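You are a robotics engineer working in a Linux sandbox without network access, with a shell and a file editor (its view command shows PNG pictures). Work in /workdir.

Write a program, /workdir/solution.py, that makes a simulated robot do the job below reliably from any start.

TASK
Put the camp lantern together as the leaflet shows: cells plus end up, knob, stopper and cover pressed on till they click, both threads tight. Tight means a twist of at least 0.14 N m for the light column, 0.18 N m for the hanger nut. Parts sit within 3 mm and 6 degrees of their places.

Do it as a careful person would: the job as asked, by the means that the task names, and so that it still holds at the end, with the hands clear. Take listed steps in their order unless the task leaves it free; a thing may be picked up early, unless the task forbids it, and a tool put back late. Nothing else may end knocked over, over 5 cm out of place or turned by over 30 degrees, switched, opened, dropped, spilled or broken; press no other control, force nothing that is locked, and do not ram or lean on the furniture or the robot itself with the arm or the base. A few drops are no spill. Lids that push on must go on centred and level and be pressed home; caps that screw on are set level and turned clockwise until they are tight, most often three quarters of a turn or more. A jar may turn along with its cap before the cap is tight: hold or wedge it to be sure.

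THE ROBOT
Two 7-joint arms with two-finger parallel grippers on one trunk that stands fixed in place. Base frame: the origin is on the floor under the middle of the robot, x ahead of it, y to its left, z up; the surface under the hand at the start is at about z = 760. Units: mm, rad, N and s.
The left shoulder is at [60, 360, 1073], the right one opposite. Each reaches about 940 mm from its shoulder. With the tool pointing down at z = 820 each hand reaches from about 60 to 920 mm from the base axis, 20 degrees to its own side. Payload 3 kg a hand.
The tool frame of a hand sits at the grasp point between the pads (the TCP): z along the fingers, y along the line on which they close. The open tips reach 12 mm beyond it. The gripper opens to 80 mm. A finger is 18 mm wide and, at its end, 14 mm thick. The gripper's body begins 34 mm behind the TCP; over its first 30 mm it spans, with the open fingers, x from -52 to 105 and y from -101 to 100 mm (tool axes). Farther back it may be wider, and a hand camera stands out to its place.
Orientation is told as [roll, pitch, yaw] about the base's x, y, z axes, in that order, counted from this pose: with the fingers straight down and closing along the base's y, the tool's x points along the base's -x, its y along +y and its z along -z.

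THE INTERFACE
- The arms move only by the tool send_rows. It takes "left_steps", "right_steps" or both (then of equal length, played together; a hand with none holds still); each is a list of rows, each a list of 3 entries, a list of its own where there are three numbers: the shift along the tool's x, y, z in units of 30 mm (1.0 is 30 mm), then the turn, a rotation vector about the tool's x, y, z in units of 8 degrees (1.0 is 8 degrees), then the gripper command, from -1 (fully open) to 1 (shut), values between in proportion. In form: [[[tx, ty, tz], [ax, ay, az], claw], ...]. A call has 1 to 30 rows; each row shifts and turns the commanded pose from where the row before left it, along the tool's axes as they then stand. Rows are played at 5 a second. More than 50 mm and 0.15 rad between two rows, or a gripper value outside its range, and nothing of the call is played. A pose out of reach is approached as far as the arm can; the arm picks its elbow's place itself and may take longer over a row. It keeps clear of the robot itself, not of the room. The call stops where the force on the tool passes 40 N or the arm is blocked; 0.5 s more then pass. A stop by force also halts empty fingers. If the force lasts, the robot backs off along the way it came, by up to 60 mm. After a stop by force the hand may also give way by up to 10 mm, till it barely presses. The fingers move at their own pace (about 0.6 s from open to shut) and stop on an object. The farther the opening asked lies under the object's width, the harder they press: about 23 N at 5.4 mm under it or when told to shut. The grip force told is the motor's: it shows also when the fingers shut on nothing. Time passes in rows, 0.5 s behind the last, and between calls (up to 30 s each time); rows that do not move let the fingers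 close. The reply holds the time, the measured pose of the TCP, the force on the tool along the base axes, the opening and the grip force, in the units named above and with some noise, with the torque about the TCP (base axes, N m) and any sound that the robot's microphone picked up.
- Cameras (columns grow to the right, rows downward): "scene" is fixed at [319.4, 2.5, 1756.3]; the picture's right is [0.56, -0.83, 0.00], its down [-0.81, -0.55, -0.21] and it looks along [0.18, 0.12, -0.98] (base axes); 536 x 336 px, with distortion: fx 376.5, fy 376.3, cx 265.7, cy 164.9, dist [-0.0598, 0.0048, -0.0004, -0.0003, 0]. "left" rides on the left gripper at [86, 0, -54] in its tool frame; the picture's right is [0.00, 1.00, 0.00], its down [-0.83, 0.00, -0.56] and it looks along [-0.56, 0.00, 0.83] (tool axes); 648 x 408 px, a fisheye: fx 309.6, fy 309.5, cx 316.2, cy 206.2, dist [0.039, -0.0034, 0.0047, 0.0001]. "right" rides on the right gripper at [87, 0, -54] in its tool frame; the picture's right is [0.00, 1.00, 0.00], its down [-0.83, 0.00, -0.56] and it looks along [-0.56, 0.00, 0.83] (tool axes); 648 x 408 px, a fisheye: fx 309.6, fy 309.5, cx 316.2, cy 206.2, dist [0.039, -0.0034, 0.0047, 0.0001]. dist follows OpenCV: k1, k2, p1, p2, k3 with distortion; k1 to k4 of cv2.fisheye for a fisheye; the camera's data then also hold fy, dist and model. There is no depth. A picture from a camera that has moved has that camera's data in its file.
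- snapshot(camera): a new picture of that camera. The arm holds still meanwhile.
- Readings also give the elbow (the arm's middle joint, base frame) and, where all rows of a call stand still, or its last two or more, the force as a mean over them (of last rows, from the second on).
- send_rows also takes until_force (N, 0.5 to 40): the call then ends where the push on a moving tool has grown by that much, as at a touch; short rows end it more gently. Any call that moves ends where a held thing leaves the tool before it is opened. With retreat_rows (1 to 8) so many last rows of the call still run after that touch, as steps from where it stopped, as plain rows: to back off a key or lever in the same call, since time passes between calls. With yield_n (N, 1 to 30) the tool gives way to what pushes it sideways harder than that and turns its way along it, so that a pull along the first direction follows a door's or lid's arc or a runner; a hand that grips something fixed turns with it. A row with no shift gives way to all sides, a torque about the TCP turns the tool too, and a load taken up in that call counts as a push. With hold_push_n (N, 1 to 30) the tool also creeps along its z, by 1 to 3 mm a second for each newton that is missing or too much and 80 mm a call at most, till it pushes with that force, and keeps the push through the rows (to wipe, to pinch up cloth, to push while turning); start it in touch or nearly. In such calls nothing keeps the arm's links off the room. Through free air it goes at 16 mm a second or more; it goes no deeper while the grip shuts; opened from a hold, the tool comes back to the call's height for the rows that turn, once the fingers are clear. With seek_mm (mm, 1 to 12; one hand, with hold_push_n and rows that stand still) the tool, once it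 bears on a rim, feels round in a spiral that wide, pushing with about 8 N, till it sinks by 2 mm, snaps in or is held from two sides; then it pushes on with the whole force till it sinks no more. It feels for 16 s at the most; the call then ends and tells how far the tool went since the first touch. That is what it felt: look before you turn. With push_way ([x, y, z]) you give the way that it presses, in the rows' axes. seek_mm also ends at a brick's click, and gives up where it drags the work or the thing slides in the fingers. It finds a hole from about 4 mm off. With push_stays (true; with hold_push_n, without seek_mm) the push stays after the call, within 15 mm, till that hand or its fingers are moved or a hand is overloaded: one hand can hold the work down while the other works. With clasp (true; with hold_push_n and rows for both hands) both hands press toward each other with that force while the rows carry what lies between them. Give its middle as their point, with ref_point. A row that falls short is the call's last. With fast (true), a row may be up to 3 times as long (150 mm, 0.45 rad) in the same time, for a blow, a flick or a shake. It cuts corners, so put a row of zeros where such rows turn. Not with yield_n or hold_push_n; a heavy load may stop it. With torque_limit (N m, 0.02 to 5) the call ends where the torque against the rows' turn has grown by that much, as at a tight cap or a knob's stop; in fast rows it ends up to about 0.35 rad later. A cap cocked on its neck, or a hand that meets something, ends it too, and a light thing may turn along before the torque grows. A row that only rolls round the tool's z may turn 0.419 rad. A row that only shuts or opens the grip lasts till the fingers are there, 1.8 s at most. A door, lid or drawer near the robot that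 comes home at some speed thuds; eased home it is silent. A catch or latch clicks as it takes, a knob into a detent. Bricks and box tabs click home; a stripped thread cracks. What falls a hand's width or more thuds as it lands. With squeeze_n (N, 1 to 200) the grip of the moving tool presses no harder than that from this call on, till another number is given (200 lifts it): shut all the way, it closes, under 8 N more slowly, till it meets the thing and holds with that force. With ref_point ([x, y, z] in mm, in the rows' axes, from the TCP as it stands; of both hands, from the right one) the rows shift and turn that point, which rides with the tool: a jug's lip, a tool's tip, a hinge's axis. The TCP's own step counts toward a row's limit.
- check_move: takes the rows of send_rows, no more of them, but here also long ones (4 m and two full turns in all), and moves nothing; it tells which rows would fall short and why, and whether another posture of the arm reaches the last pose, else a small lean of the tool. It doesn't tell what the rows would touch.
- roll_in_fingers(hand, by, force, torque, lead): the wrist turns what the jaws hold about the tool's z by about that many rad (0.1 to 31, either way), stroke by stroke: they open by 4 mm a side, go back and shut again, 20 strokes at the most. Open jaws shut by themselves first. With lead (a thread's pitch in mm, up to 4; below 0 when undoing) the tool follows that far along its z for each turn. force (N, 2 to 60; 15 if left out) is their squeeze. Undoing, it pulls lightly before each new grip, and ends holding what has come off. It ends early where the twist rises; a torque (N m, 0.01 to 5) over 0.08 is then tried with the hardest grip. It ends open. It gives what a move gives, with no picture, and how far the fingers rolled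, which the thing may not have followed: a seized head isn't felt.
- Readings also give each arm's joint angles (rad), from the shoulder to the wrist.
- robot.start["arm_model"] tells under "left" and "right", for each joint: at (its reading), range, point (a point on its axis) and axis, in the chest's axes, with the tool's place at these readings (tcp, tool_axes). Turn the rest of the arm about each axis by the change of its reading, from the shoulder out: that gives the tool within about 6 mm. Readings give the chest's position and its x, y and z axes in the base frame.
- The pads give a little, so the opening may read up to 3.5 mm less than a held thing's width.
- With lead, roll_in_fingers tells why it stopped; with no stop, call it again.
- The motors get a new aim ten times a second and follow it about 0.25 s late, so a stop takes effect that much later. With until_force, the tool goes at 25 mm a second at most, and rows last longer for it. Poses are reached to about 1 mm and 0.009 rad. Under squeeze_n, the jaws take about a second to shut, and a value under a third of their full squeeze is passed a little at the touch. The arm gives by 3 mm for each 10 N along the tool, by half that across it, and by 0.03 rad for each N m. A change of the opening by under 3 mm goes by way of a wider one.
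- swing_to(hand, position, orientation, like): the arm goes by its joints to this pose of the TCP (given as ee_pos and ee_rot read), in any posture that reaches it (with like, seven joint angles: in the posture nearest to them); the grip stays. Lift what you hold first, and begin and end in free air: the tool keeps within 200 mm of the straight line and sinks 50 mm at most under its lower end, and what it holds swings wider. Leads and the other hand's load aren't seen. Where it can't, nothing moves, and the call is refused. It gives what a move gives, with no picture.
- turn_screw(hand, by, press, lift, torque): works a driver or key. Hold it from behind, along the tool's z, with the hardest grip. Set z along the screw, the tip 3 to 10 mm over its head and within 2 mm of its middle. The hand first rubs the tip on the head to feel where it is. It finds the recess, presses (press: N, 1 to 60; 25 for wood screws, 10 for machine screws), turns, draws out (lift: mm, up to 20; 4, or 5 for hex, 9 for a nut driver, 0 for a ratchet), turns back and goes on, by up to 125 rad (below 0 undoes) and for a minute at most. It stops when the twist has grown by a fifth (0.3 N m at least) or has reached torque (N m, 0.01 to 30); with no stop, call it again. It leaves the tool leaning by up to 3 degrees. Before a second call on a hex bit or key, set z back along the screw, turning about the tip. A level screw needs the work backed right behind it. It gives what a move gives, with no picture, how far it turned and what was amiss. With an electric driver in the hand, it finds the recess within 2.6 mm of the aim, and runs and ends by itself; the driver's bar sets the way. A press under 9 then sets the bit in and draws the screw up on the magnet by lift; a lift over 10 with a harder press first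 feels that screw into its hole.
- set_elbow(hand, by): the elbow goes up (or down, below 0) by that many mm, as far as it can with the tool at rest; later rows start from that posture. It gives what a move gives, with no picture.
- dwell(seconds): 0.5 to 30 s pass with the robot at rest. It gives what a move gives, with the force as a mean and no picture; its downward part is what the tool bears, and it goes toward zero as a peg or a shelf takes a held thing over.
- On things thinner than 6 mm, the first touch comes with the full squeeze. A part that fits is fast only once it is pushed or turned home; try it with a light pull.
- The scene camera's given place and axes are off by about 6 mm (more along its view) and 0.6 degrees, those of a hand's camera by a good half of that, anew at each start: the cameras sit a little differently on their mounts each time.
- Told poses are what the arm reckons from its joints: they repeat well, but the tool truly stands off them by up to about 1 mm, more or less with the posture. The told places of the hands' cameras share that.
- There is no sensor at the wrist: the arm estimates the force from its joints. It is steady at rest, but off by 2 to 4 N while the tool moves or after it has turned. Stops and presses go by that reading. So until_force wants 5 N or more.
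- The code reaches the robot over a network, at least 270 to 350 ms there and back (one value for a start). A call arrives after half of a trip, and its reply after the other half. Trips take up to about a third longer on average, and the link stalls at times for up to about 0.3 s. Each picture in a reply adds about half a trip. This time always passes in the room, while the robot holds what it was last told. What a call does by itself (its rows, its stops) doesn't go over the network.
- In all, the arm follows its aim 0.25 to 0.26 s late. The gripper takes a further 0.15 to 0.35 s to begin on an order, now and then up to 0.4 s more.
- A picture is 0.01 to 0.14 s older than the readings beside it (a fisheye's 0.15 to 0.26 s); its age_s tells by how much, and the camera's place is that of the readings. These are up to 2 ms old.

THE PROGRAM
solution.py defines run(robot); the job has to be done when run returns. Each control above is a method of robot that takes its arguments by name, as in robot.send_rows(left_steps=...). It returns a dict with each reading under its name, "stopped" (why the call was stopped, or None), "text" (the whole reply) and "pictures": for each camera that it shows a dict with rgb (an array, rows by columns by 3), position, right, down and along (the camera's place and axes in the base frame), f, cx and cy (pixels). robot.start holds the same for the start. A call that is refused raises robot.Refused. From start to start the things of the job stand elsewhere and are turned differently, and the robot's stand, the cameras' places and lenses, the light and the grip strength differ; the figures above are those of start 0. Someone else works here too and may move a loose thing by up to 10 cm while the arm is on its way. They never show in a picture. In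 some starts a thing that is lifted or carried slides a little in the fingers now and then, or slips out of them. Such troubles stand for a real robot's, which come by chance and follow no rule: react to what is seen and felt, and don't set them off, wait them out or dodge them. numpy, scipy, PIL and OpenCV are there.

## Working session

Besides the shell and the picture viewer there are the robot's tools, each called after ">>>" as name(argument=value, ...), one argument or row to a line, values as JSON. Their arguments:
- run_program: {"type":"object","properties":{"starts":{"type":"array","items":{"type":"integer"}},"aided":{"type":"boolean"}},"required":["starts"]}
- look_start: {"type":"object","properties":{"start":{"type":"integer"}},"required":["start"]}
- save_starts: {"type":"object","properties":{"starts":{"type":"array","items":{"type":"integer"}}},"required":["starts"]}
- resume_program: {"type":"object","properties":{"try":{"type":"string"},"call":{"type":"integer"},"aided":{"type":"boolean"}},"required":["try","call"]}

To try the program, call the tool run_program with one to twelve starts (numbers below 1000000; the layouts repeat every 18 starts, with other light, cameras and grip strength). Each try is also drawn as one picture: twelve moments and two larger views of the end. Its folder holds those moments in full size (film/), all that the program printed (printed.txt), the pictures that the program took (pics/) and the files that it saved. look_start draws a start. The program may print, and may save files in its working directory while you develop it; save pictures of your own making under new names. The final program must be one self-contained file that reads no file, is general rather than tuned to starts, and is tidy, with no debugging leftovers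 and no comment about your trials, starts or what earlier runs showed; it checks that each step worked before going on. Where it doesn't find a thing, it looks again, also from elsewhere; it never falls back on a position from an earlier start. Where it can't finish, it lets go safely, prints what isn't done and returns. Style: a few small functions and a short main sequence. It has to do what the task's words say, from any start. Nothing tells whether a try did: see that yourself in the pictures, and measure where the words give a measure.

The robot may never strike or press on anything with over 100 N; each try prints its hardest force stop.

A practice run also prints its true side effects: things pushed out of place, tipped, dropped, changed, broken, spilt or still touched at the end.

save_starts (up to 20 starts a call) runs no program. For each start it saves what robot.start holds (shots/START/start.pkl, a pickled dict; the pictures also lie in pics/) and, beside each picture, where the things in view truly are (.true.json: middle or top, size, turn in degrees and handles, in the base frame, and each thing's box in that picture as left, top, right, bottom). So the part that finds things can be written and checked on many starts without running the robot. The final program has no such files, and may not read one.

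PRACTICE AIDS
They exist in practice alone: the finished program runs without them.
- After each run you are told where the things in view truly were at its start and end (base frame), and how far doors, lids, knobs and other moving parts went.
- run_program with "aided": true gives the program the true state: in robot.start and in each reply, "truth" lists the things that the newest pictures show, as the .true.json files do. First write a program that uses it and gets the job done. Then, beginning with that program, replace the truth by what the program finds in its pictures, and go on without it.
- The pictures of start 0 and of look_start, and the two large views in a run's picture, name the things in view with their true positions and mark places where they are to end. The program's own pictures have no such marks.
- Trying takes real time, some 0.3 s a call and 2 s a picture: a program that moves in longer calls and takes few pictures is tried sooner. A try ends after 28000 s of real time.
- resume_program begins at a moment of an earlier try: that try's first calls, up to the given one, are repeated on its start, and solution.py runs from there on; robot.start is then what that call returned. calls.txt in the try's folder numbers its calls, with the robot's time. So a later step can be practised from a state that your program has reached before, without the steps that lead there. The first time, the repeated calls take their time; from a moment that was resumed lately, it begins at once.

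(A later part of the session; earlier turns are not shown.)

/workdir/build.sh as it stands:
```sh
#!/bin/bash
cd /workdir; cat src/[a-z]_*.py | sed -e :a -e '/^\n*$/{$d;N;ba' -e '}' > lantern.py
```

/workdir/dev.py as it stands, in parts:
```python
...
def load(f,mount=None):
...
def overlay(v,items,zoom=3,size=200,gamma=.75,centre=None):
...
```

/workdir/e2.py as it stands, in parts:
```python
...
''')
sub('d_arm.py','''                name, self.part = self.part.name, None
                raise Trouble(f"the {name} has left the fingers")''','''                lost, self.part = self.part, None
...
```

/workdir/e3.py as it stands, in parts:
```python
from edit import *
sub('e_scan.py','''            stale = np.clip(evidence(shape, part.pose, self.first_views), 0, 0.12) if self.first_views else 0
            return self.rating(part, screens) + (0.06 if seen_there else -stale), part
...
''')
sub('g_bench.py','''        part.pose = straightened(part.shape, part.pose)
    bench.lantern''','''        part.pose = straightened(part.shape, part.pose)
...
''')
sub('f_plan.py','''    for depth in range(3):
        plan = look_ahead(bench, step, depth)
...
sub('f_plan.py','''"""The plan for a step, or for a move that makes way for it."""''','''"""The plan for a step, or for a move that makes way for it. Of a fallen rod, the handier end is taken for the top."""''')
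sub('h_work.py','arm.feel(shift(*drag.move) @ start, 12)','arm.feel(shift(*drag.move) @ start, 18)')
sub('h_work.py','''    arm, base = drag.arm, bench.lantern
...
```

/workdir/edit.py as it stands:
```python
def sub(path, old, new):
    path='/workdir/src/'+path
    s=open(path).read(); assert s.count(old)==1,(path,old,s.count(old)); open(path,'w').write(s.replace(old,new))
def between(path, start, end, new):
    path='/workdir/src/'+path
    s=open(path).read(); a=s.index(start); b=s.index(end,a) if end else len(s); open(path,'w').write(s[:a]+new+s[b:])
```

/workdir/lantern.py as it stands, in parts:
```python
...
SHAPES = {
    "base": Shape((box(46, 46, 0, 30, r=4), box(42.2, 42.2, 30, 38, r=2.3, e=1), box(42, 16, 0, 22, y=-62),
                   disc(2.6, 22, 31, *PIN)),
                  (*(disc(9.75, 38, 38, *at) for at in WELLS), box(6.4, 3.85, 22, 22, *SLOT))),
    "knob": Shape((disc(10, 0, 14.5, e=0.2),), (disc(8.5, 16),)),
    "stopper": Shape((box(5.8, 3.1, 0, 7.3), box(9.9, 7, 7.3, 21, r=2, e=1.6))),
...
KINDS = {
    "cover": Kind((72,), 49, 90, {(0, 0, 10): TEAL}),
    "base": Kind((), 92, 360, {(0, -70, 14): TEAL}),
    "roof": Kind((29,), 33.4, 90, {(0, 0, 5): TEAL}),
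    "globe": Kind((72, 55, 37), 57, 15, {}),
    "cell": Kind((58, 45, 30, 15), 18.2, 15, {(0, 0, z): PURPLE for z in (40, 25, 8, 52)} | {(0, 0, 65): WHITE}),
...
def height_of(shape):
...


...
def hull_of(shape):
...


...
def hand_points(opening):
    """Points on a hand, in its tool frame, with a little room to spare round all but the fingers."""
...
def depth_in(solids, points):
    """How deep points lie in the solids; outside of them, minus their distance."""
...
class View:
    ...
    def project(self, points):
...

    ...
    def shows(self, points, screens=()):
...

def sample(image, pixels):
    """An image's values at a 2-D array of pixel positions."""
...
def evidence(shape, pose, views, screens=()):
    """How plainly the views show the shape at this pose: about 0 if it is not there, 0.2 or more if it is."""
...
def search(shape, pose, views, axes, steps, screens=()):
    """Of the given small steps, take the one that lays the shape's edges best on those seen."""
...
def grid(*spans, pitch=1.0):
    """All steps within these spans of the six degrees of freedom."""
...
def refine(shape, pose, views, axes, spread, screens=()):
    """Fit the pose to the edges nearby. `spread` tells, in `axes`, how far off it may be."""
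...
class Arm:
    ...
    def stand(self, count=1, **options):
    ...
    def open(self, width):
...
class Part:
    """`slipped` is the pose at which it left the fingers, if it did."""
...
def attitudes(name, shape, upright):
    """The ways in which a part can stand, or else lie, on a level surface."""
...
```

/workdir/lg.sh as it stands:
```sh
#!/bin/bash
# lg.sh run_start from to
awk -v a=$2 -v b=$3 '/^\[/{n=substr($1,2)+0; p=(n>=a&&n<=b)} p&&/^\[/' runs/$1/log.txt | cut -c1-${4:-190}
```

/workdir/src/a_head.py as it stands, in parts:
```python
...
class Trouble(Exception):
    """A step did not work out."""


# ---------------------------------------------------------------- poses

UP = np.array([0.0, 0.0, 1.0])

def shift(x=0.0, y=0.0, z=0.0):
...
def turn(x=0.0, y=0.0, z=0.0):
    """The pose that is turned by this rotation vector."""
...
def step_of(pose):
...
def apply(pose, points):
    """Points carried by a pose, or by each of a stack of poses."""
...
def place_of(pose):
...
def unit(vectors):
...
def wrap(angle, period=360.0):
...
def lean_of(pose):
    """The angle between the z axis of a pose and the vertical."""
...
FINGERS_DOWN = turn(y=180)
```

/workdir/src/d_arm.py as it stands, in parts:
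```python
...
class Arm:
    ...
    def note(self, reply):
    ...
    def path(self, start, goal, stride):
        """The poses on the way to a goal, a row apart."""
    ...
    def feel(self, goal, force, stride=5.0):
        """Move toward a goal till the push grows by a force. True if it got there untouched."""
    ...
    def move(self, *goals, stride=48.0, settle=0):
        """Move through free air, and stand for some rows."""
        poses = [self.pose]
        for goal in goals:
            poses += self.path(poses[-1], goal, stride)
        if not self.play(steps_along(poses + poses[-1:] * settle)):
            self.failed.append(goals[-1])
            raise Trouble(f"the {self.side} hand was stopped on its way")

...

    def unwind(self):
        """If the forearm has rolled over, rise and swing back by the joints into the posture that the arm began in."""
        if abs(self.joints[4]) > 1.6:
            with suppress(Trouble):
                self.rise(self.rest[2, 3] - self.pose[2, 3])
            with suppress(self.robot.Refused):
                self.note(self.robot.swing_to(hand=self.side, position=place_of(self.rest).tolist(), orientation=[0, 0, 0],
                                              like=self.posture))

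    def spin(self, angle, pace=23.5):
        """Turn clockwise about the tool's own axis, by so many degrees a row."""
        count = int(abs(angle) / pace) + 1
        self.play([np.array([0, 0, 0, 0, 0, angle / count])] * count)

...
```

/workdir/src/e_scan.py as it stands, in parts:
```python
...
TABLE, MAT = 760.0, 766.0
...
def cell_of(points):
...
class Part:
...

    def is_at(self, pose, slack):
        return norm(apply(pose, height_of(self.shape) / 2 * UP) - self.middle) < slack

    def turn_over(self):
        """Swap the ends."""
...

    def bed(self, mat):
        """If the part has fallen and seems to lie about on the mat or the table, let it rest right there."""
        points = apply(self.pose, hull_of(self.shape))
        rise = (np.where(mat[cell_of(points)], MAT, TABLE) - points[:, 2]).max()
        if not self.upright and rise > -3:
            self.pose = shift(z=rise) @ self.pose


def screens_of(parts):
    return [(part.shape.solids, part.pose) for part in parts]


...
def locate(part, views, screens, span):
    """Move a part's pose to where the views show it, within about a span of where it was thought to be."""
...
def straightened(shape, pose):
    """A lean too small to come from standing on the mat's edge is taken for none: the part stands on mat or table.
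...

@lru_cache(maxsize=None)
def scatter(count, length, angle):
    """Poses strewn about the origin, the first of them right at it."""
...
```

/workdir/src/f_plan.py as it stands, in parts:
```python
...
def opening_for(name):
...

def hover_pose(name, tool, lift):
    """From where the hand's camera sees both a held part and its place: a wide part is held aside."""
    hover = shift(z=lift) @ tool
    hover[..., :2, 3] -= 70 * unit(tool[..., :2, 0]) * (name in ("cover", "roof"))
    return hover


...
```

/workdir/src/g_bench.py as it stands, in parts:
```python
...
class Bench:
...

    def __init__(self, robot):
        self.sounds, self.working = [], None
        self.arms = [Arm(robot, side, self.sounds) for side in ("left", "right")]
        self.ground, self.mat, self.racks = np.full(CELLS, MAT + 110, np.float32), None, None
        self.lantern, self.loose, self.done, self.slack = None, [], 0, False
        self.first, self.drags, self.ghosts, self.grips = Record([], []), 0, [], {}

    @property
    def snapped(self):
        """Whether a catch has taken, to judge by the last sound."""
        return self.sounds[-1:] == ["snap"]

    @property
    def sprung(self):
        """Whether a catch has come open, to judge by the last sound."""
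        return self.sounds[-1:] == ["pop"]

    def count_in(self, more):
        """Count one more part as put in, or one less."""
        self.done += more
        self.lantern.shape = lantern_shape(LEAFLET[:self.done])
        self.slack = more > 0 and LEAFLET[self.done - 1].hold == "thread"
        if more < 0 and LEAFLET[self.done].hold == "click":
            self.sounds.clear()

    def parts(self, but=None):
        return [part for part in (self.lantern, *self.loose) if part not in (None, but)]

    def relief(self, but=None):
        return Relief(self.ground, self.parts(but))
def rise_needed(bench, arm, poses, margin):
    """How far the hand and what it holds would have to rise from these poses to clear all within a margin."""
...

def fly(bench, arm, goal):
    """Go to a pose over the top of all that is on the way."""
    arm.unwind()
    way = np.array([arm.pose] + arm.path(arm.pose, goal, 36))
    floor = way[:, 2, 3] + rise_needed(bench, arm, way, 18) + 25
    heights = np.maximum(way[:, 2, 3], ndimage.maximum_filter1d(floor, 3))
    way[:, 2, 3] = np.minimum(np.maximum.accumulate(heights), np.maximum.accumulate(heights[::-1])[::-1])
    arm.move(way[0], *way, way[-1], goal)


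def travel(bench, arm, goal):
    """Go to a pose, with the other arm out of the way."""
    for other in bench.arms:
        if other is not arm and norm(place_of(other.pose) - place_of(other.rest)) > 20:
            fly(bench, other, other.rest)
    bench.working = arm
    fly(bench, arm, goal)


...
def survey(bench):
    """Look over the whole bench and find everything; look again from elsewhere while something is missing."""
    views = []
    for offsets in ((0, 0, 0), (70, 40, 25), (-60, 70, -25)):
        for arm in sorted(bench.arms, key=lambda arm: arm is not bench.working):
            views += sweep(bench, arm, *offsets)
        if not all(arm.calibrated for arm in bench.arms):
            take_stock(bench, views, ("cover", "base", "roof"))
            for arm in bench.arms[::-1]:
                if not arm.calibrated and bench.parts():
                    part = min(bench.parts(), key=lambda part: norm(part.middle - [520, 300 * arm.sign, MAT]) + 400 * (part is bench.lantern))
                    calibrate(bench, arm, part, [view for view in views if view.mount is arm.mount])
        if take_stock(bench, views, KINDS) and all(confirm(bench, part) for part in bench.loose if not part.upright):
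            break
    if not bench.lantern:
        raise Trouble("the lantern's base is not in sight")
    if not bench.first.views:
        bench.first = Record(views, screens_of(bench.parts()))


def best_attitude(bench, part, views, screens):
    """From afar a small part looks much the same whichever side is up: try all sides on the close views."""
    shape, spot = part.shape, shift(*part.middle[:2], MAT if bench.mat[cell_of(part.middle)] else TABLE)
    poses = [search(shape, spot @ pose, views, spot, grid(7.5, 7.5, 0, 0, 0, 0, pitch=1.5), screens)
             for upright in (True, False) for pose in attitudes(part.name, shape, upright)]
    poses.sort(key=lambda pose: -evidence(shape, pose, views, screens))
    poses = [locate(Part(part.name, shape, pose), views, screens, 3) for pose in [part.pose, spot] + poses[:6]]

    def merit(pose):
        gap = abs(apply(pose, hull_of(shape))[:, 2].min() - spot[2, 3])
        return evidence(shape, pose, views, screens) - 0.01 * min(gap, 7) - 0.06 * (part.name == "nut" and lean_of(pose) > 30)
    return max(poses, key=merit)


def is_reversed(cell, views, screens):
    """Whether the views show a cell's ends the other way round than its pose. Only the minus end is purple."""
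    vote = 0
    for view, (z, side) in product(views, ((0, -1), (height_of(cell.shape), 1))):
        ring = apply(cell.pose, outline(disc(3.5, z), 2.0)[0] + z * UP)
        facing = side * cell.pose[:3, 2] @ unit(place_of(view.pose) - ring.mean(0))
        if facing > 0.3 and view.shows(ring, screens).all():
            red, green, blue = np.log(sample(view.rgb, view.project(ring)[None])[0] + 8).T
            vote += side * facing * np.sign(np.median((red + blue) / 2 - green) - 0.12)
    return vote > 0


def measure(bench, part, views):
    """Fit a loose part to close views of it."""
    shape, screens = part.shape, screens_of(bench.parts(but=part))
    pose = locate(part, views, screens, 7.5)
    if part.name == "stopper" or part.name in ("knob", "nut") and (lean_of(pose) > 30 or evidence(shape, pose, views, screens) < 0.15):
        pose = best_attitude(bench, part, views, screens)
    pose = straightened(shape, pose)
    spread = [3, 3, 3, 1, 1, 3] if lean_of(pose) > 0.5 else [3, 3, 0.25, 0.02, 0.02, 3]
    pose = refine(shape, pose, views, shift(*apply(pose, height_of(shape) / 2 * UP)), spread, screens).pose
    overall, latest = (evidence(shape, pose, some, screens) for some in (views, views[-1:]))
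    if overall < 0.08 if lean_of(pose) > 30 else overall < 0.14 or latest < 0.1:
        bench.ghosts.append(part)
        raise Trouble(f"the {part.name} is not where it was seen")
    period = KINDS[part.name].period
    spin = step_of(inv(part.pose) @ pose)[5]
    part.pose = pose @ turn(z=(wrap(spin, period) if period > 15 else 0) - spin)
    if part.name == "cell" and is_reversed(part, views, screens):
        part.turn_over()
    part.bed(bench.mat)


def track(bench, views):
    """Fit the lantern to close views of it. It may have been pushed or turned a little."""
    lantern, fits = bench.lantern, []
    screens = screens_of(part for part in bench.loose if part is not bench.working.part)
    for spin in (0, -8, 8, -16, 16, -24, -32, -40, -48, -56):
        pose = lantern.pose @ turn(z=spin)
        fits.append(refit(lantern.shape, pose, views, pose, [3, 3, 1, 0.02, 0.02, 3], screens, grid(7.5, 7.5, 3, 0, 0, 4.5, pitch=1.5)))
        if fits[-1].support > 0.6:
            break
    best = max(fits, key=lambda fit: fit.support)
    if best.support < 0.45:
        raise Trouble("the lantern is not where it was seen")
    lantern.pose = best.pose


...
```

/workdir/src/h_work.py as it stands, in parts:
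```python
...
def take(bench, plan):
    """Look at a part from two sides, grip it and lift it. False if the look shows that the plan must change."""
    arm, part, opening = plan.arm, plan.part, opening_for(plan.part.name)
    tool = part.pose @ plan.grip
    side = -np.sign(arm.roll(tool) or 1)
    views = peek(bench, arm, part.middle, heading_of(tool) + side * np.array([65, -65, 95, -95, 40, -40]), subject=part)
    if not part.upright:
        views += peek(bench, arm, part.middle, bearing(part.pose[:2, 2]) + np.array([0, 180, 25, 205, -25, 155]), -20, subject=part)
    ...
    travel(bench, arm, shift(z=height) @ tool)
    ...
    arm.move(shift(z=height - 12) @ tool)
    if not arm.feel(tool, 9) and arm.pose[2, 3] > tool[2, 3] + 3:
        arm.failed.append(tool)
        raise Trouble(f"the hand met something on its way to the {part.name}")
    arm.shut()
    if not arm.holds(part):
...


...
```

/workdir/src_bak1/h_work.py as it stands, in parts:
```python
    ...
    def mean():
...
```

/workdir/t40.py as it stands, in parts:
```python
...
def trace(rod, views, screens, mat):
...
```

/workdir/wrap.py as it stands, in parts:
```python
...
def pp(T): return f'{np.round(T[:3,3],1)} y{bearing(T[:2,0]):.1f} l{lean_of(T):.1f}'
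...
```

```bash
cd /workdir; cp -r src src_bak5; python3 - <<'E'
from edit import *
sub('a_head.py','''    """A step did not work out."""
''','''    """A step did not work out."""


class Stopped(Trouble):
    """A hand did not get to where it was sent."""
''')
sub('d_arm.py','''raise Trouble(f"the {self.side} hand was stopped''','''raise Stopped(f"the {self.side} hand was stopped''')
between('d_arm.py','    def unwind(self):','    def spin(','''    @property
    def wound(self):
        """Whether the forearm or the upper arm has rolled over, so that a joint may come to its end."""
        return abs(self.joints[4]) > 1.6 or max(abs(self.joints[0]), abs(self.joints[2])) > 2.5

    def unwind(self):
        """If need be, rise and swing back by the joints into the posture that the arm began in."""
        for place in ([680, 330 * self.sign, 1150], place_of(self.rest).tolist()):
            if self.wound:
                with suppress(Stopped):
                    self.rise(max(self.rest[2, 3] - self.pose[2, 3], 0))
                with suppress(self.robot.Refused):
                    self.note(self.robot.swing_to(hand=self.side, position=place, orientation=[0, 0, 0], like=self.posture))

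''')
between('g_bench.py','def fly(','def travel(','''def route(bench, arm, goal):
    """A way to a pose over the top of all that is between."""
    way = np.array([arm.pose] + arm.path(arm.pose, goal, 36))
    floor = way[:, 2, 3] + rise_needed(bench, arm, way, 18) + 25
    heights = np.maximum(way[:, 2, 3], ndimage.maximum_filter1d(floor, 3))
    way[:, 2, 3] = np.minimum(np.maximum.accumulate(heights), np.maximum.accumulate(heights[::-1])[::-1])
    return way[0], *way, way[-1], goal


def fly(bench, arm, goal):
    """Go to a pose. If the arm winds itself up on the way, unwind it and go on."""
    arm.unwind()
    try:
        arm.move(*route(bench, arm, goal))
    except Stopped:
        if not arm.wound:
            raise
        arm.unwind()
        arm.move(*route(bench, arm, goal))


''')
between('e_scan.py','    def bed(self, mat):','def screens_of','''    def bed(self, mat):
        """If the part has fallen and seems to lie about on the mat or the table, let it rest right there.
        Near the mat's edge, either will do."""
        points = apply(self.pose, hull_of(self.shape))
        rises = [np.where(mat[cell_of(points + aside)], MAT, TABLE) - points[:, 2] for aside in grid(8, 8, 0, pitch=8)]
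        rise = np.clip(0, np.min(rises, 0).max(), np.max(rises, 0).max())
        if not self.upright and rise > -3:
            self.pose = shift(z=rise) @ self.pose


''')
sub('e_scan.py','''    def is_at(self, pose, slack):''','''    @property
    def settled(self):
        """Whether it stands on the mat or the table."""
        return self.upright and TABLE - 4 < self.pose[2, 3] < MAT + 5

    def is_at(self, pose, slack):''')
sub('g_bench.py','for part in bench.loose if not part.upright):','for part in bench.loose if not part.settled):')
between('f_plan.py','@lru_cache(maxsize=None)\ndef grips_of','def hover_pose','''def setbacks(name, tilt, upright):
    """How far the grasp point may stay back from a part's axis, and the cost of that: the fingertips must get well round it."""
    if upright or tilt == 180:
        return [(back, back / 7) for back in ((3.5, 7) if tilt % 180 else (0,))]
    sine, cosine, enough = np.sin(np.radians(tilt)), abs(np.cos(np.radians(tilt))), min(KINDS[name].width / 2 - 1, 8)
    backs = {depth: 12 - (depth - 9.2 * cosine) / sine for depth in (12, 8, 6, 4)}
    return [(back, back / 14 + 0.8 * max(enough - depth, 0)) for depth, back in backs.items() if back < 17]


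@lru_cache(maxsize=None)
def grips_of(name, upright):
    """Poses of the tool at which it can hold a part, in the part's frame, and how awkward each is."""
    kind, options = KINDS[name], []
    tilts = (0, 10, 20, 30, 40, 48) if upright else (30, 40, 48, 60, 75, 90, 105, 120, 135, 150, 180)
    for (rank, height), tilt, side in product(enumerate(kind.grips[:1 if upright else None]), tilts, (1, -1)):
        for back, cost in setbacks(name, tilt, upright):
            grip = shift(z=height) @ turn(y=side * tilt) @ FINGERS_DOWN @ shift(z=-back)
            points = apply(grip, hand_points(opening_for(name)))
            if (side > 0 or tilt % 180) and depth_in(SHAPES[name].solids + SHAPES[name].bulk, points).max() < -1.5:
                spins = range(0, 360, 15 if upright and name != "stopper" else 90)
                options += [(turn(z=spin) @ grip, cost + tilt / 8 * upright + rank / 4) for spin in spins]
                if upright:
                    break
    return tuple(map(np.array, zip(*options)))


''')
sub('h_work.py','''    if not arm.feel(tool, 9) and arm.pose[2, 3] > tool[2, 3] + 3:
        arm.failed.append(tool)
        raise Trouble(f"the hand met something on its way to the {part.name}")
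''','''    if not arm.feel(shift(z=0 if part.upright else -2.5) @ tool, 9) and arm.pose[2, 3] > tool[2, 3] + 3:
        arm.failed.append(tool)
        raise Trouble(f"the hand met something on its way to the {part.name}")
    if not part.upright and (arm.halted or arm.push > 2.5):
        arm.rise(0.3 * max(arm.push, 0) + 0.5)
''')
sub('h_work.py','''False if the look shows that the plan must change."""''','''False if the look shows that the plan must change.
    To get round a part that lies, the fingertips go right down to the bench."""''')
between('g_bench.py','def measure(bench','def track(','''def trace(bench, rod, views, screens):
    """A lying rod mirrors the bench in its flanks, so it has no clear outline: fit it as a pale stripe.
    Its pose, and whether it is there."""
    length = height_of(rod.shape)
    along, middle = np.outer(np.linspace(-10, length + 10, 43), UP), shift(z=length / 2)
    wanted = np.where(abs(along[:, 2] - length / 2) < length / 2 - 1, 1, -1)
    images = [np.log(cv2.GaussianBlur(view.rgb, None, 1) + 8) @ np.float32([-0.7, 0, 1]) for view in views]
    weights = [wanted * view.shows(apply(rod.pose, along) + 3 * UP, screens) for view in views]

    def stripe(poses):
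        line, total = apply(poses, along) + 2 * UP, 0
        for view, image, weight in zip(views, images, weights):
            side = unit(np.cross(poses[:, None, :3, 2], line - place_of(view.pose)))
            left, *inner, right = (sample(image, view.project(line + aside * side)) for aside in (-6, -2, 0, 2, 6))
            total += np.tanh((np.mean(inner, 0) - np.maximum(left, right)).clip(0) / 0.2) @ weight
        return total / (np.clip(weights, 0, 1).sum() + 10)

    pose = rod.pose
    for size in (6, 5, 3, 2, 1, 1, 0.5):
        poses = pose @ middle @ scatter(1000, size, size) @ inv(middle)
        ends = apply(poses, [0 * UP, length * UP])
        gaps = ends[..., 2] - KINDS["rod"].width / 2 - np.where(bench.mat[cell_of(ends)], MAT, TABLE)
        pose = poses[(stripe(poses) - 0.008 * abs(gaps).clip(0, 12).sum(1)).argmax()]
    return straightened(rod.shape, pose), stripe(pose[None])[0] > 0.4


def outlined(bench, part, views, screens):
    """The pose of a part by its edges, and whether it is there."""
    shape, pose = part.shape, locate(part, views, screens, 7.5)
    if part.name == "stopper" or part.name in ("knob", "nut") and (lean_of(pose) > 30 or evidence(shape, pose, views, screens) < 0.15):
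        pose = best_attitude(bench, part, views, screens)
    pose = straightened(shape, pose)
    spread = [3, 3, 3, 1, 1, 3] if lean_of(pose) > 0.5 else [3, 3, 0.25, 0.02, 0.02, 3]
    pose = refine(shape, pose, views, shift(*apply(pose, height_of(shape) / 2 * UP)), spread, screens).pose
    return pose, evidence(shape, pose, views, screens) > 0.135 and evidence(shape, pose, views[-1:], screens) > 0.1


def measure(bench, part, views):
    """Fit a loose part to close views of it."""
    fitter = trace if part.name == "rod" and 45 < lean_of(part.pose) < 135 else outlined
    pose, there = fitter(bench, part, views, screens_of(bench.parts(but=part)))
    if not there:
        bench.ghosts.append(part)
        raise Trouble(f"the {part.name} is not where it was seen")
    period = KINDS[part.name].period
    spin = step_of(inv(part.pose) @ pose)[5]
    part.pose = pose @ turn(z=(wrap(spin, period) if period > 15 else 0) - spin)
    if part.name == "cell" and is_reversed(part, views, screens_of(bench.parts(but=part))):
        part.turn_over()
    part.bed(bench.mat)


''')
E
./build.sh; grep -h "measure" runs/055_*/log.txt runs/052_*/log.txt | grep -v "measure rod.* l[89][0-9]\." | python3 -c "
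import sys,re
from collections import defaultdict
d=defaultdict(list)
for l in sys.stdin:
    m=re.search(r'measure (\w+) .* l(\S+) moved.* ev (\S+)',l)
    if m: d[m[1],float(m[2])>30].append(float(m[3]))
for k in sorted(d): print(k,len(d[k]),sorted(d[k])[:8])
"
```

```text
('cell', False) 101 [0.19, 0.19, 0.19, 0.2, 0.21, 0.21, 0.21, 0.21]
('cell', True) 43 [0.06, 0.08, 0.09, 0.09, 0.11, 0.13, 0.14, 0.19]
('column', False) 32 [0.23, 0.23, 0.23, 0.24, 0.24, 0.24, 0.24, 0.25]
('cover', False) 24 [0.2, 0.31, 0.32, 0.32, 0.33, 0.33, 0.33, 0.33]
('globe', False) 31 [0.19, 0.21, 0.21, 0.21, 0.23, 0.25, 0.25, 0.25]
('globe', True) 4 [0.24, 0.28, 0.29, 0.3]
('knob', False) 26 [0.15, 0.15, 0.17, 0.2, 0.2, 0.22, 0.22, 0.22]
('knob', True) 1 [0.04]
('nut', False) 19 [0.16, 0.2, 0.2, 0.22, 0.23, 0.23, 0.24, 0.24]
('nut', True) 7 [0.29, 0.29, 0.29, 0.29, 0.29, 0.3, 0.31]
('rod', False) 81 [0.16, 0.18, 0.2, 0.2, 0.21, 0.21, 0.21, 0.22]
('rod', True) 1 [0.03]
('roof', False) 21 [0.24, 0.27, 0.27, 0.27, 0.28, 0.28, 0.28, 0.28]
('stopper', False) 26 [0.2, 0.21, 0.22, 0.22, 0.22, 0.22, 0.22, 0.24]
('stopper', True) 4 [0.21, 0.23, 0.24, 0.25]
```

```bash
cd /workdir; python3 - <<'E'
from edit import *
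sub('g_bench.py','''    period = KINDS[part.name].period
    spin = step_of(inv(part.pose) @ pose)[5]
    part.pose = pose @ turn(z=(wrap(spin, period) if period > 15 else 0) - spin)
''','''    period, spin = KINDS[part.name].period, step_of(inv(part.pose) @ pose)[5]
    if period == 15:
        period = 1e-3 if lean_of(pose) < 30 else 180
    part.pose = pose @ turn(z=wrap(spin, period) - spin)
''')
E
./build.sh; grep "measure cell" runs/055_*/log.txt | grep -E "ev 0\.(0|1[0-5])" | cut -c6-190; cat > t41.py <<'E'
from t33 import *
rows=[]
for f in sys.argv[1:]:
    b,p,vs=pickle.load(open(glob.glob(f'runs/{f}_measure*')[0],'rb'));sc=screens_of(b.parts(but=p))
    pose,ok=L.outlined(b,p,vs,sc);print(f,ok,pp(pose),[round(evidence(p.shape,pose,[v],sc),2) for v in vs])
    rows.append(np.hstack([overlay(v,[(p.shape,pose)],zoom=1.6,size=200) for v in (vs*3)[:3]]))
cv2.imwrite('v/a.png',np.vstack(rows))
E
sed -i '1a import glob' t41.py
```

```text
055_start87/log.txt:[513 1177s]   measure cell [709.9 109.1 776.3] y-6.7 l82.7 moved [ 0.2  1.2  6.4  1.6 -0.2 -0. ] ev 0.11 | err [17.8 -1.6  3.4] yaw -84.0 tilt 80
055_start87/log.txt:[522 1192s]   measure cell [707.9 109.3 775.8] y-6.2 l84.3 moved [ 0.2 -0.1 -2.   0.   1.6 -0. ] ev 0.13 | err [15.9 -1.4  2. ] yaw -84.0 tilt 80
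055_start97/log.txt:[246 509s]   measure cell [568.6 347.2 782.2] y16.0 l81.1 moved [ 2.1  5.5  0.7  6.  -1.3 -0. ] ev 0.09 | err [ 0.2 -1.   3.2] yaw 87.0 tilt 108
055_start99/log.txt:[219 500s]   measure cell [718.8  10.  855.7] y-170.0 l146.2 moved [-0.1 -3.3  8.5  1.6 -4.7  0. ] ev 0.09 | err [ 9.7 -3.8 -8.3] yaw -175.0 tilt 0
055_start99/log.txt:[228 522s]   measure cell [712.5  13.1 862.3] y-170.0 l150.8 moved [ 1.1  3.9 -8.7 -3.2  4.6 -0. ] ev 0.14 | err [ 0.9  0.7 -3.1] yaw -175.0 tilt 0
055_start99/log.txt:[348 761s]   measure cell [701.4   3.3 863.1] y-173.2 l142.5 moved [13.4 -8.9  0.4 -6.5 -7.7 -0. ] ev 0.08 | err [-6.7 -6.6  0.3] yaw -175.0 tilt 0
055_start99/log.txt:[358 792s]   measure cell [706.7   9.7 860.5] y-173.0 l143.9 moved [-3.2  5.   6.3  1.7  1.2 -0. ] ev 0.06 | err [-1.9 -1.2 -2.7] yaw -175.0 tilt 0
```

```bash
cd /workdir; python3 t41.py 055_start87/d0513 055_start97/d0246 055_start99/d0348; ./lg.sh 055_start97 240 330 170 | grep -v "track\|lined" | grep -A8 "measure cell \[568\|l[89][0-9]\." | head -30
```

```text
055_start87/d0513 False [709.9 109.1 776.3] yaw -8.3 lean 82.7 [np.float32(0.12), np.float32(0.11)]
055_start97/d0246 False [568.6 347.2 782.2] yaw 10.4 lean 81.1 [np.float32(0.18), np.float32(0.09)]
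055_start99/d0348 False [701.4   3.3 863.1] yaw -162.0 lean 142.5 [np.float32(0.08), np.float32(0.08)]
[246 509s]   measure cell [568.6 347.2 782.2] y16.0 l81.1 moved [ 2.1  5.5  0.7  6.  -1.3 -0. ] ev 0.09 | err [ 0.2 -1.   3.2] yaw 87.0 tilt 108
[246 509s]   confirm cell True
[246 509s] === step 4 cell: cell [642.4 358.3 766. ] y-4.0 l0.0 left tilt 0 -> [621.2 131.2 772. ] y-97.5 l0.0 cost 0.0 (0s)
[252 518s]   measure cell [642.8 359.1 765.7] y-4.0 l0.0 moved [ 0.3  0.8 -0.3  0.  -0.  -0. ] ev 0.28 | err [ 0.8  0.1 -0.8] yaw -91.0 tilt 0
[255 523s]   feel 9 free short [ 0.3 -0.1  0.3] F [-0.7  1.8  0.5]
[260 532s]   hold cell tip moved [0.1 0.4 0.6] turn [-0.2  0.2  0. ] sup 0.86 w 17.5 | err [ 0.   0.2 -1.1] yaw 176.0 tilt 0
[262 536s]   feel 9 free short [ 0.9 -0.4 -0.3] F [0.  1.6 0.5]
[264 537s]   hold cell tip moved [-0.3  0.5 -0.3] turn [-0.1 -0.1  0. ] sup 0.87 w 17.5 | err [ 0.4 -0.4 -1.3] yaw 176.0 tilt 0
[269 548s]   feel 5 TOUCH short [-0.2 -0.1  1.7] F [2.4 2.1 1.1]
--
[275 555s] === step 5 cell: cell [568.6 347.2 782.2] y16.0 l81.1 left tilt 40 -> [419.2  -5.2 766. ] y0.0 l0.0 cost 5.0 (1s)
[284 571s]   measure cell [630.9 358.7 794.5] y13.2 l107.9 moved [  -2.3    0.2   64.5 -179.4    0.   -14.1] ev 0.24 | err [ 0.4 -0.7  0.5] yaw 87.0 tilt 108
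[284 571s] === step 5 cell: cell [630.9 358.7 794.5] y13.2 l107.9 left tilt 90 -> [451.8 116.2 774.9] y180.0 l90.0 cost 11.5 (6s)
[293 591s]   measure cell [631.7 359.  793.7] y13.3 l107.1 moved [ 1.1 -0.1 -0.6 -0.  -0.8  0. ] ev 0.25 | err [ 1.1 -0.5  0.1] yaw 87.0 tilt 108
[296 597s]   feel 9 free short [ 0.1 -0.7  0.3] F [ 0.5 -1.1  0.3]
[301 606s]   hold cell tip moved [-0.7 -0.2 -0.5] turn [ 0.1 -0.8  0.1] sup 0.84 w 17.1 | err [ 1.4 -0.1 -0.8] yaw 89.0 tilt 91
[303 610s]   feel 5 TOUCH short [-0.2  0.7  3.6] F [1.9 0.9 1.5]
[309 617s]   measure cell [454.3 117.7 778.5] y0.1 l93.2 moved [-4.  -0.8 -2.8 -0.3  3.3 -0. ] ev 0.25 | err [ 4.9 -1.4  1.7] yaw 90.0 tilt 90
[309 617s] === step 5 cell: cell [454.3 117.7 778.5] y0.1 l93.2 right tilt 48 -> [419.2  -5.2 766. ] y90.0 l0.0 cost 6.2 (1s)
[319 640s]   measure cell [450.7 118.3 775. ] y-7.7 l90.1 moved [ 3.3 -0.6  3.8 -0.1 -3.1 -0. ] ev 0.24 | err [ 1.2 -0.8 -0. ] yaw 90.0 tilt 90
[322 645s]   feel 9 free short [-0.2  0.5  0.1] F [0.2 0.7 0.1]
[327 656s]   hold cell tip moved [-1.8  1.   2.5] turn [-0.5 -2.4  0.2] sup 0.82 w 16.7 | err [-0.4  0.6 -0.5] yaw 53.0 tilt 2
[329 660s]   feel 5 TOUCH short [0.7 0.5 3.7] F [-0.6  0.1 -0.4]
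```

View /workdir/v/a.png

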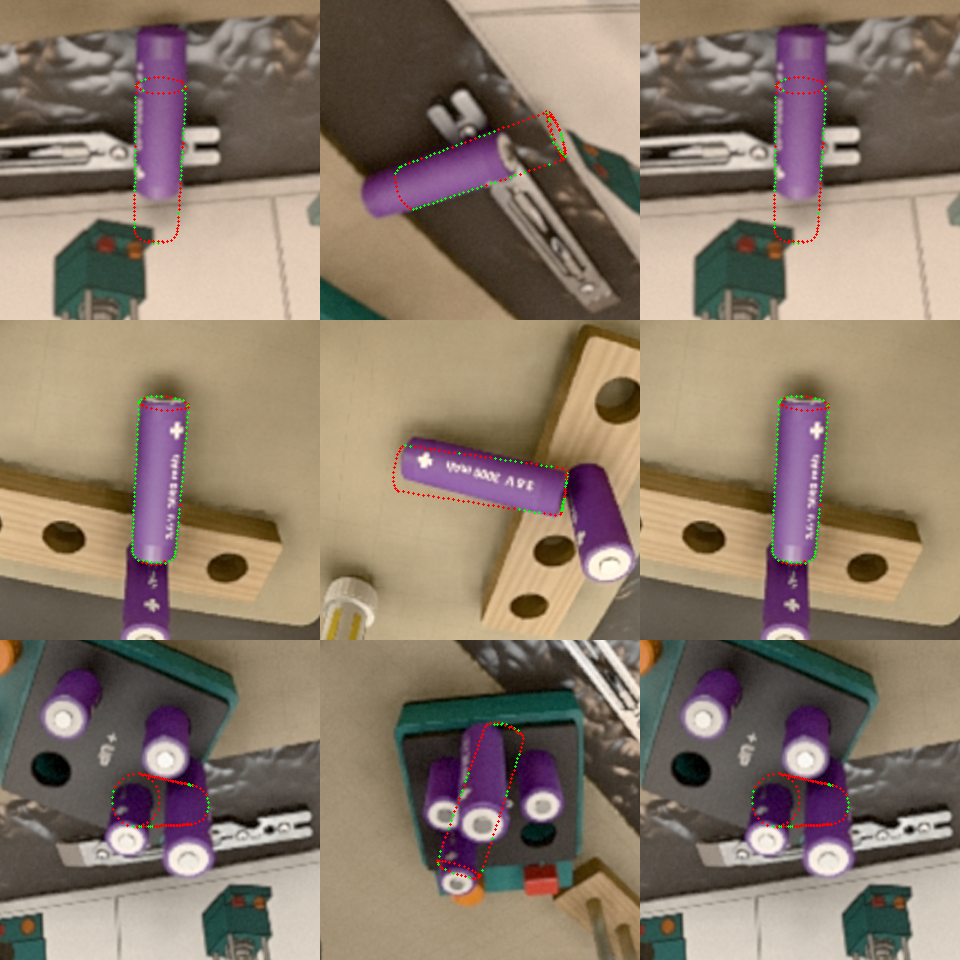

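```bash
cd /workdir; python3 - <<'E'
from edit import *
between('g_bench.py','def best_attitude(','def is_reversed','''def best_attitude(bench, part, views, screens):
    """From afar a small part looks much the same whichever side is up: try all sides on the close views."""
    shape, spot = part.shape, shift(*part.middle[:2], MAT if bench.mat[cell_of(part.middle)] else TABLE)
    poses = [search(shape, spot @ pose, views, spot, grid(7.5, 7.5, 0, 0, 0, 0, pitch=1.5), screens)
             for upright in (True, False) for pose in attitudes(part.name, shape, upright)]
    poses.sort(key=lambda pose: -evidence(shape, pose, views, screens))
    poses = [locate(Part(part.name, shape, pose), views, screens, 3) for pose in [part.pose, spot] + poses[:6]]

    def merit(pose):
        gap = abs(apply(pose, hull_of(shape))[:, 2].min() - spot[2, 3])
        return evidence(shape, pose, views, screens) - 0.01 * min(gap, 7) - 0.06 * (part.name == "nut" and lean_of(pose) > 30)
    return max(poses, key=merit)


def best_nearby(part, views, screens):
    """A fallen part may lie or lean rather differently than it seemed to from afar, or even stand."""
    middle = shift(z=height_of(part.shape) / 2)
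    starts = [*(part.pose @ middle @ scatter(14, 7, 8)), shift(*part.middle)]
    poses = [locate(Part(part.name, part.shape, start @ inv(middle)), views, screens, 7.5) for start in starts]
    return max(poses, key=lambda pose: evidence(part.shape, pose, views, screens))


''')
sub('g_bench.py','''    if part.name == "stopper" or part.name in ("knob", "nut") and (lean_of(pose) > 30 or evidence(shape, pose, views, screens) < 0.15):
        pose = best_attitude(bench, part, views, screens)
''','''    faint = evidence(shape, pose, views, screens) < 0.18
    if part.name == "stopper" or part.name in ("knob", "nut") and (faint or lean_of(pose) > 30):
        pose = best_attitude(bench, part, views, screens)
    elif faint and not part.settled:
        pose = best_nearby(part, views, screens)
''')
E
./build.sh; time python3 t41.py 055_start87/d0513 055_start97/d0246 055_start99/d0348 055_start99/d0219 055_start99/d0228 055_start87/d0522 055_start99/d0057 052_start62/d0057 052_start66/d0244 055_start78/d0413 055_start102/d0104; ./lg.sh 055_start102 95 104
```

```text
055_start87/d0513 True [691.2 111.4 771.8] yaw -7.9 lean 80.1 [np.float32(0.17), np.float32(0.2)]
055_start97/d0246 True [570.9 347.8 773.9] yaw 10.1 lean 72.0 [np.float32(0.22), np.float32(0.26)]
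055_start99/d0348 True [726.8  16.3 802.7] yaw -0.0 lean 0.0 [np.float32(0.21), np.float32(0.24)]
055_start99/d0219 True [727.   16.2 803. ] yaw -0.0 lean 0.0 [np.float32(0.22), np.float32(0.23)]
055_start99/d0228 True [726.9  16.5 803. ] yaw -0.0 lean 0.0 [np.float32(0.19), np.float32(0.26), np.float32(0.25)]
055_start87/d0522 True [696.8 110.7 773.1] yaw -8.1 lean 81.6 [np.float32(0.14), np.float32(0.15), np.float32(0.16)]
055_start99/d0057 False [ 567.4 -113.2  777.7] yaw -69.4 lean 82.0 [np.float32(0.18), np.float32(0.04)]
052_start62/d0057 False [338.8 -70.6 777.6] yaw -111.8 lean 89.8 [np.float32(0.22), np.float32(0.03)]
052_start66/d0244 False [560.7 210.1 766. ] yaw 73.0 lean 0.0 [np.float32(0.36), np.float32(0.03)]
055_start78/d0413 False [421.7 239.9 762.2] yaw -167.6 lean 8.5 [np.float32(0.06), np.float32(0.05)]
055_start102/d0104 False [ 546.  -218.6  766. ] yaw 0.0 lean 0.0 [np.float32(0.21), np.float32(0.03)]
[95 254s]   feel 18 free short [2.4 1.3 1.2] F [5.1 0.7 4. ]
[98 257s]   track [703.6 -52.7 764. ] y-28.8 l0.2 moved [ 4.5 -4.2  2.1  0.  -0.  -9.7] sup 0.90 | err [-0.   0.3 -2. ] yaw -29.0 tilt 0
[98 257s] drawing None 2.6
[98 257s] === step 0 knob: knob [ 545.7 -218.4  766. ] y4.1 l0.0 right tilt 0 -> [654.1 -97.3 786.2] y16.2 l0.2 cost 2.2 (0s)
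[104 267s] Trouble: the knob is not where it was seen.
real	0m12.072s
user	0m21.976s
sys	0m0.223s
```

```bash
cd /workdir && ls && cat build.sh && wc -l src/* && cat solution.py && cat par.sh
```

```text
__pycache__
b56.pkl
build.sh
d0000_hold_rod.pkl
d0000_track.pkl
det.py
det.sh
dev.py
e1.py
e2.py
e3.py
e4.py
edit.py
ex.py
exp.py
found
lantern.py
lg.sh
lib0.py
m0left.pkl
m1.py
m2.py
m3.py
m4.py
m5.py
m56.pkl
mont.py
mounts.pkl
o1.txt
o2.txt
o3.txt
o4.txt
par.sh
pics
queue.txt
rods.pkl
runs
shots
solution.py
solution_cap.py
src
src_bak1
src_bak2
src_bak3
src_bak4
src_bak5
start0
survey.txt
t1.py
t10.py
t11.py
t12.py
t13.py
t14.py
t15.py
t16.py
t17.py
t18.py
t19.py
t2.py
t20.py
t21.py
t22.py
t23.py
t24.py
t25.py
t26.py
t27.py
t28.py
t29.py
t3.py
t30.py
t31.py
t32.py
t33.py
t34.py
t35.py
t36.py
t37.py
t38.py
t39.py
t4.py
t40.py
t41.py
t5.py
t6.py
t7.py
t8.py
t9.py
v
vis0.py
wrap.py
#!/bin/bash
cd /workdir; cat src/[a-z]_*.py | sed -e :a -e '/^\n*$/{$d;N;ba' -e '}' > lantern.py
   89 src/a_head.py
  194 src/b_shapes.py
  160 src/c_view.py
  140 src/d_arm.py
  371 src/e_scan.py
  224 src/f_plan.py
  301 src/g_bench.py
  248 src/h_work.py
   74 src/i_main.py
 1801 total
import sys; sys.path.insert(0,'/workdir')
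import wrap
from wrap import run
wrap.S['most']=9
wrap.FORCED.update({78:[8,10],85:[3,9],86:[7,11],87:[9,13],88:[2,14],89:[6,12],93:[7,10],97:[4,8],90:[0,5,9],94:[1,11],99:[2,5],102:[8,12]})
export OMP_NUM_THREADS=1 OPENBLAS_NUM_THREADS=1; (python3 $1 67 68 69 70 71 > o1.txt 2>&1 & python3 $1 72 73 75 76 80 81 > o2.txt 2>&1; wait); cat o1.txt o2.txt | cut -c1-${2:-220}
```

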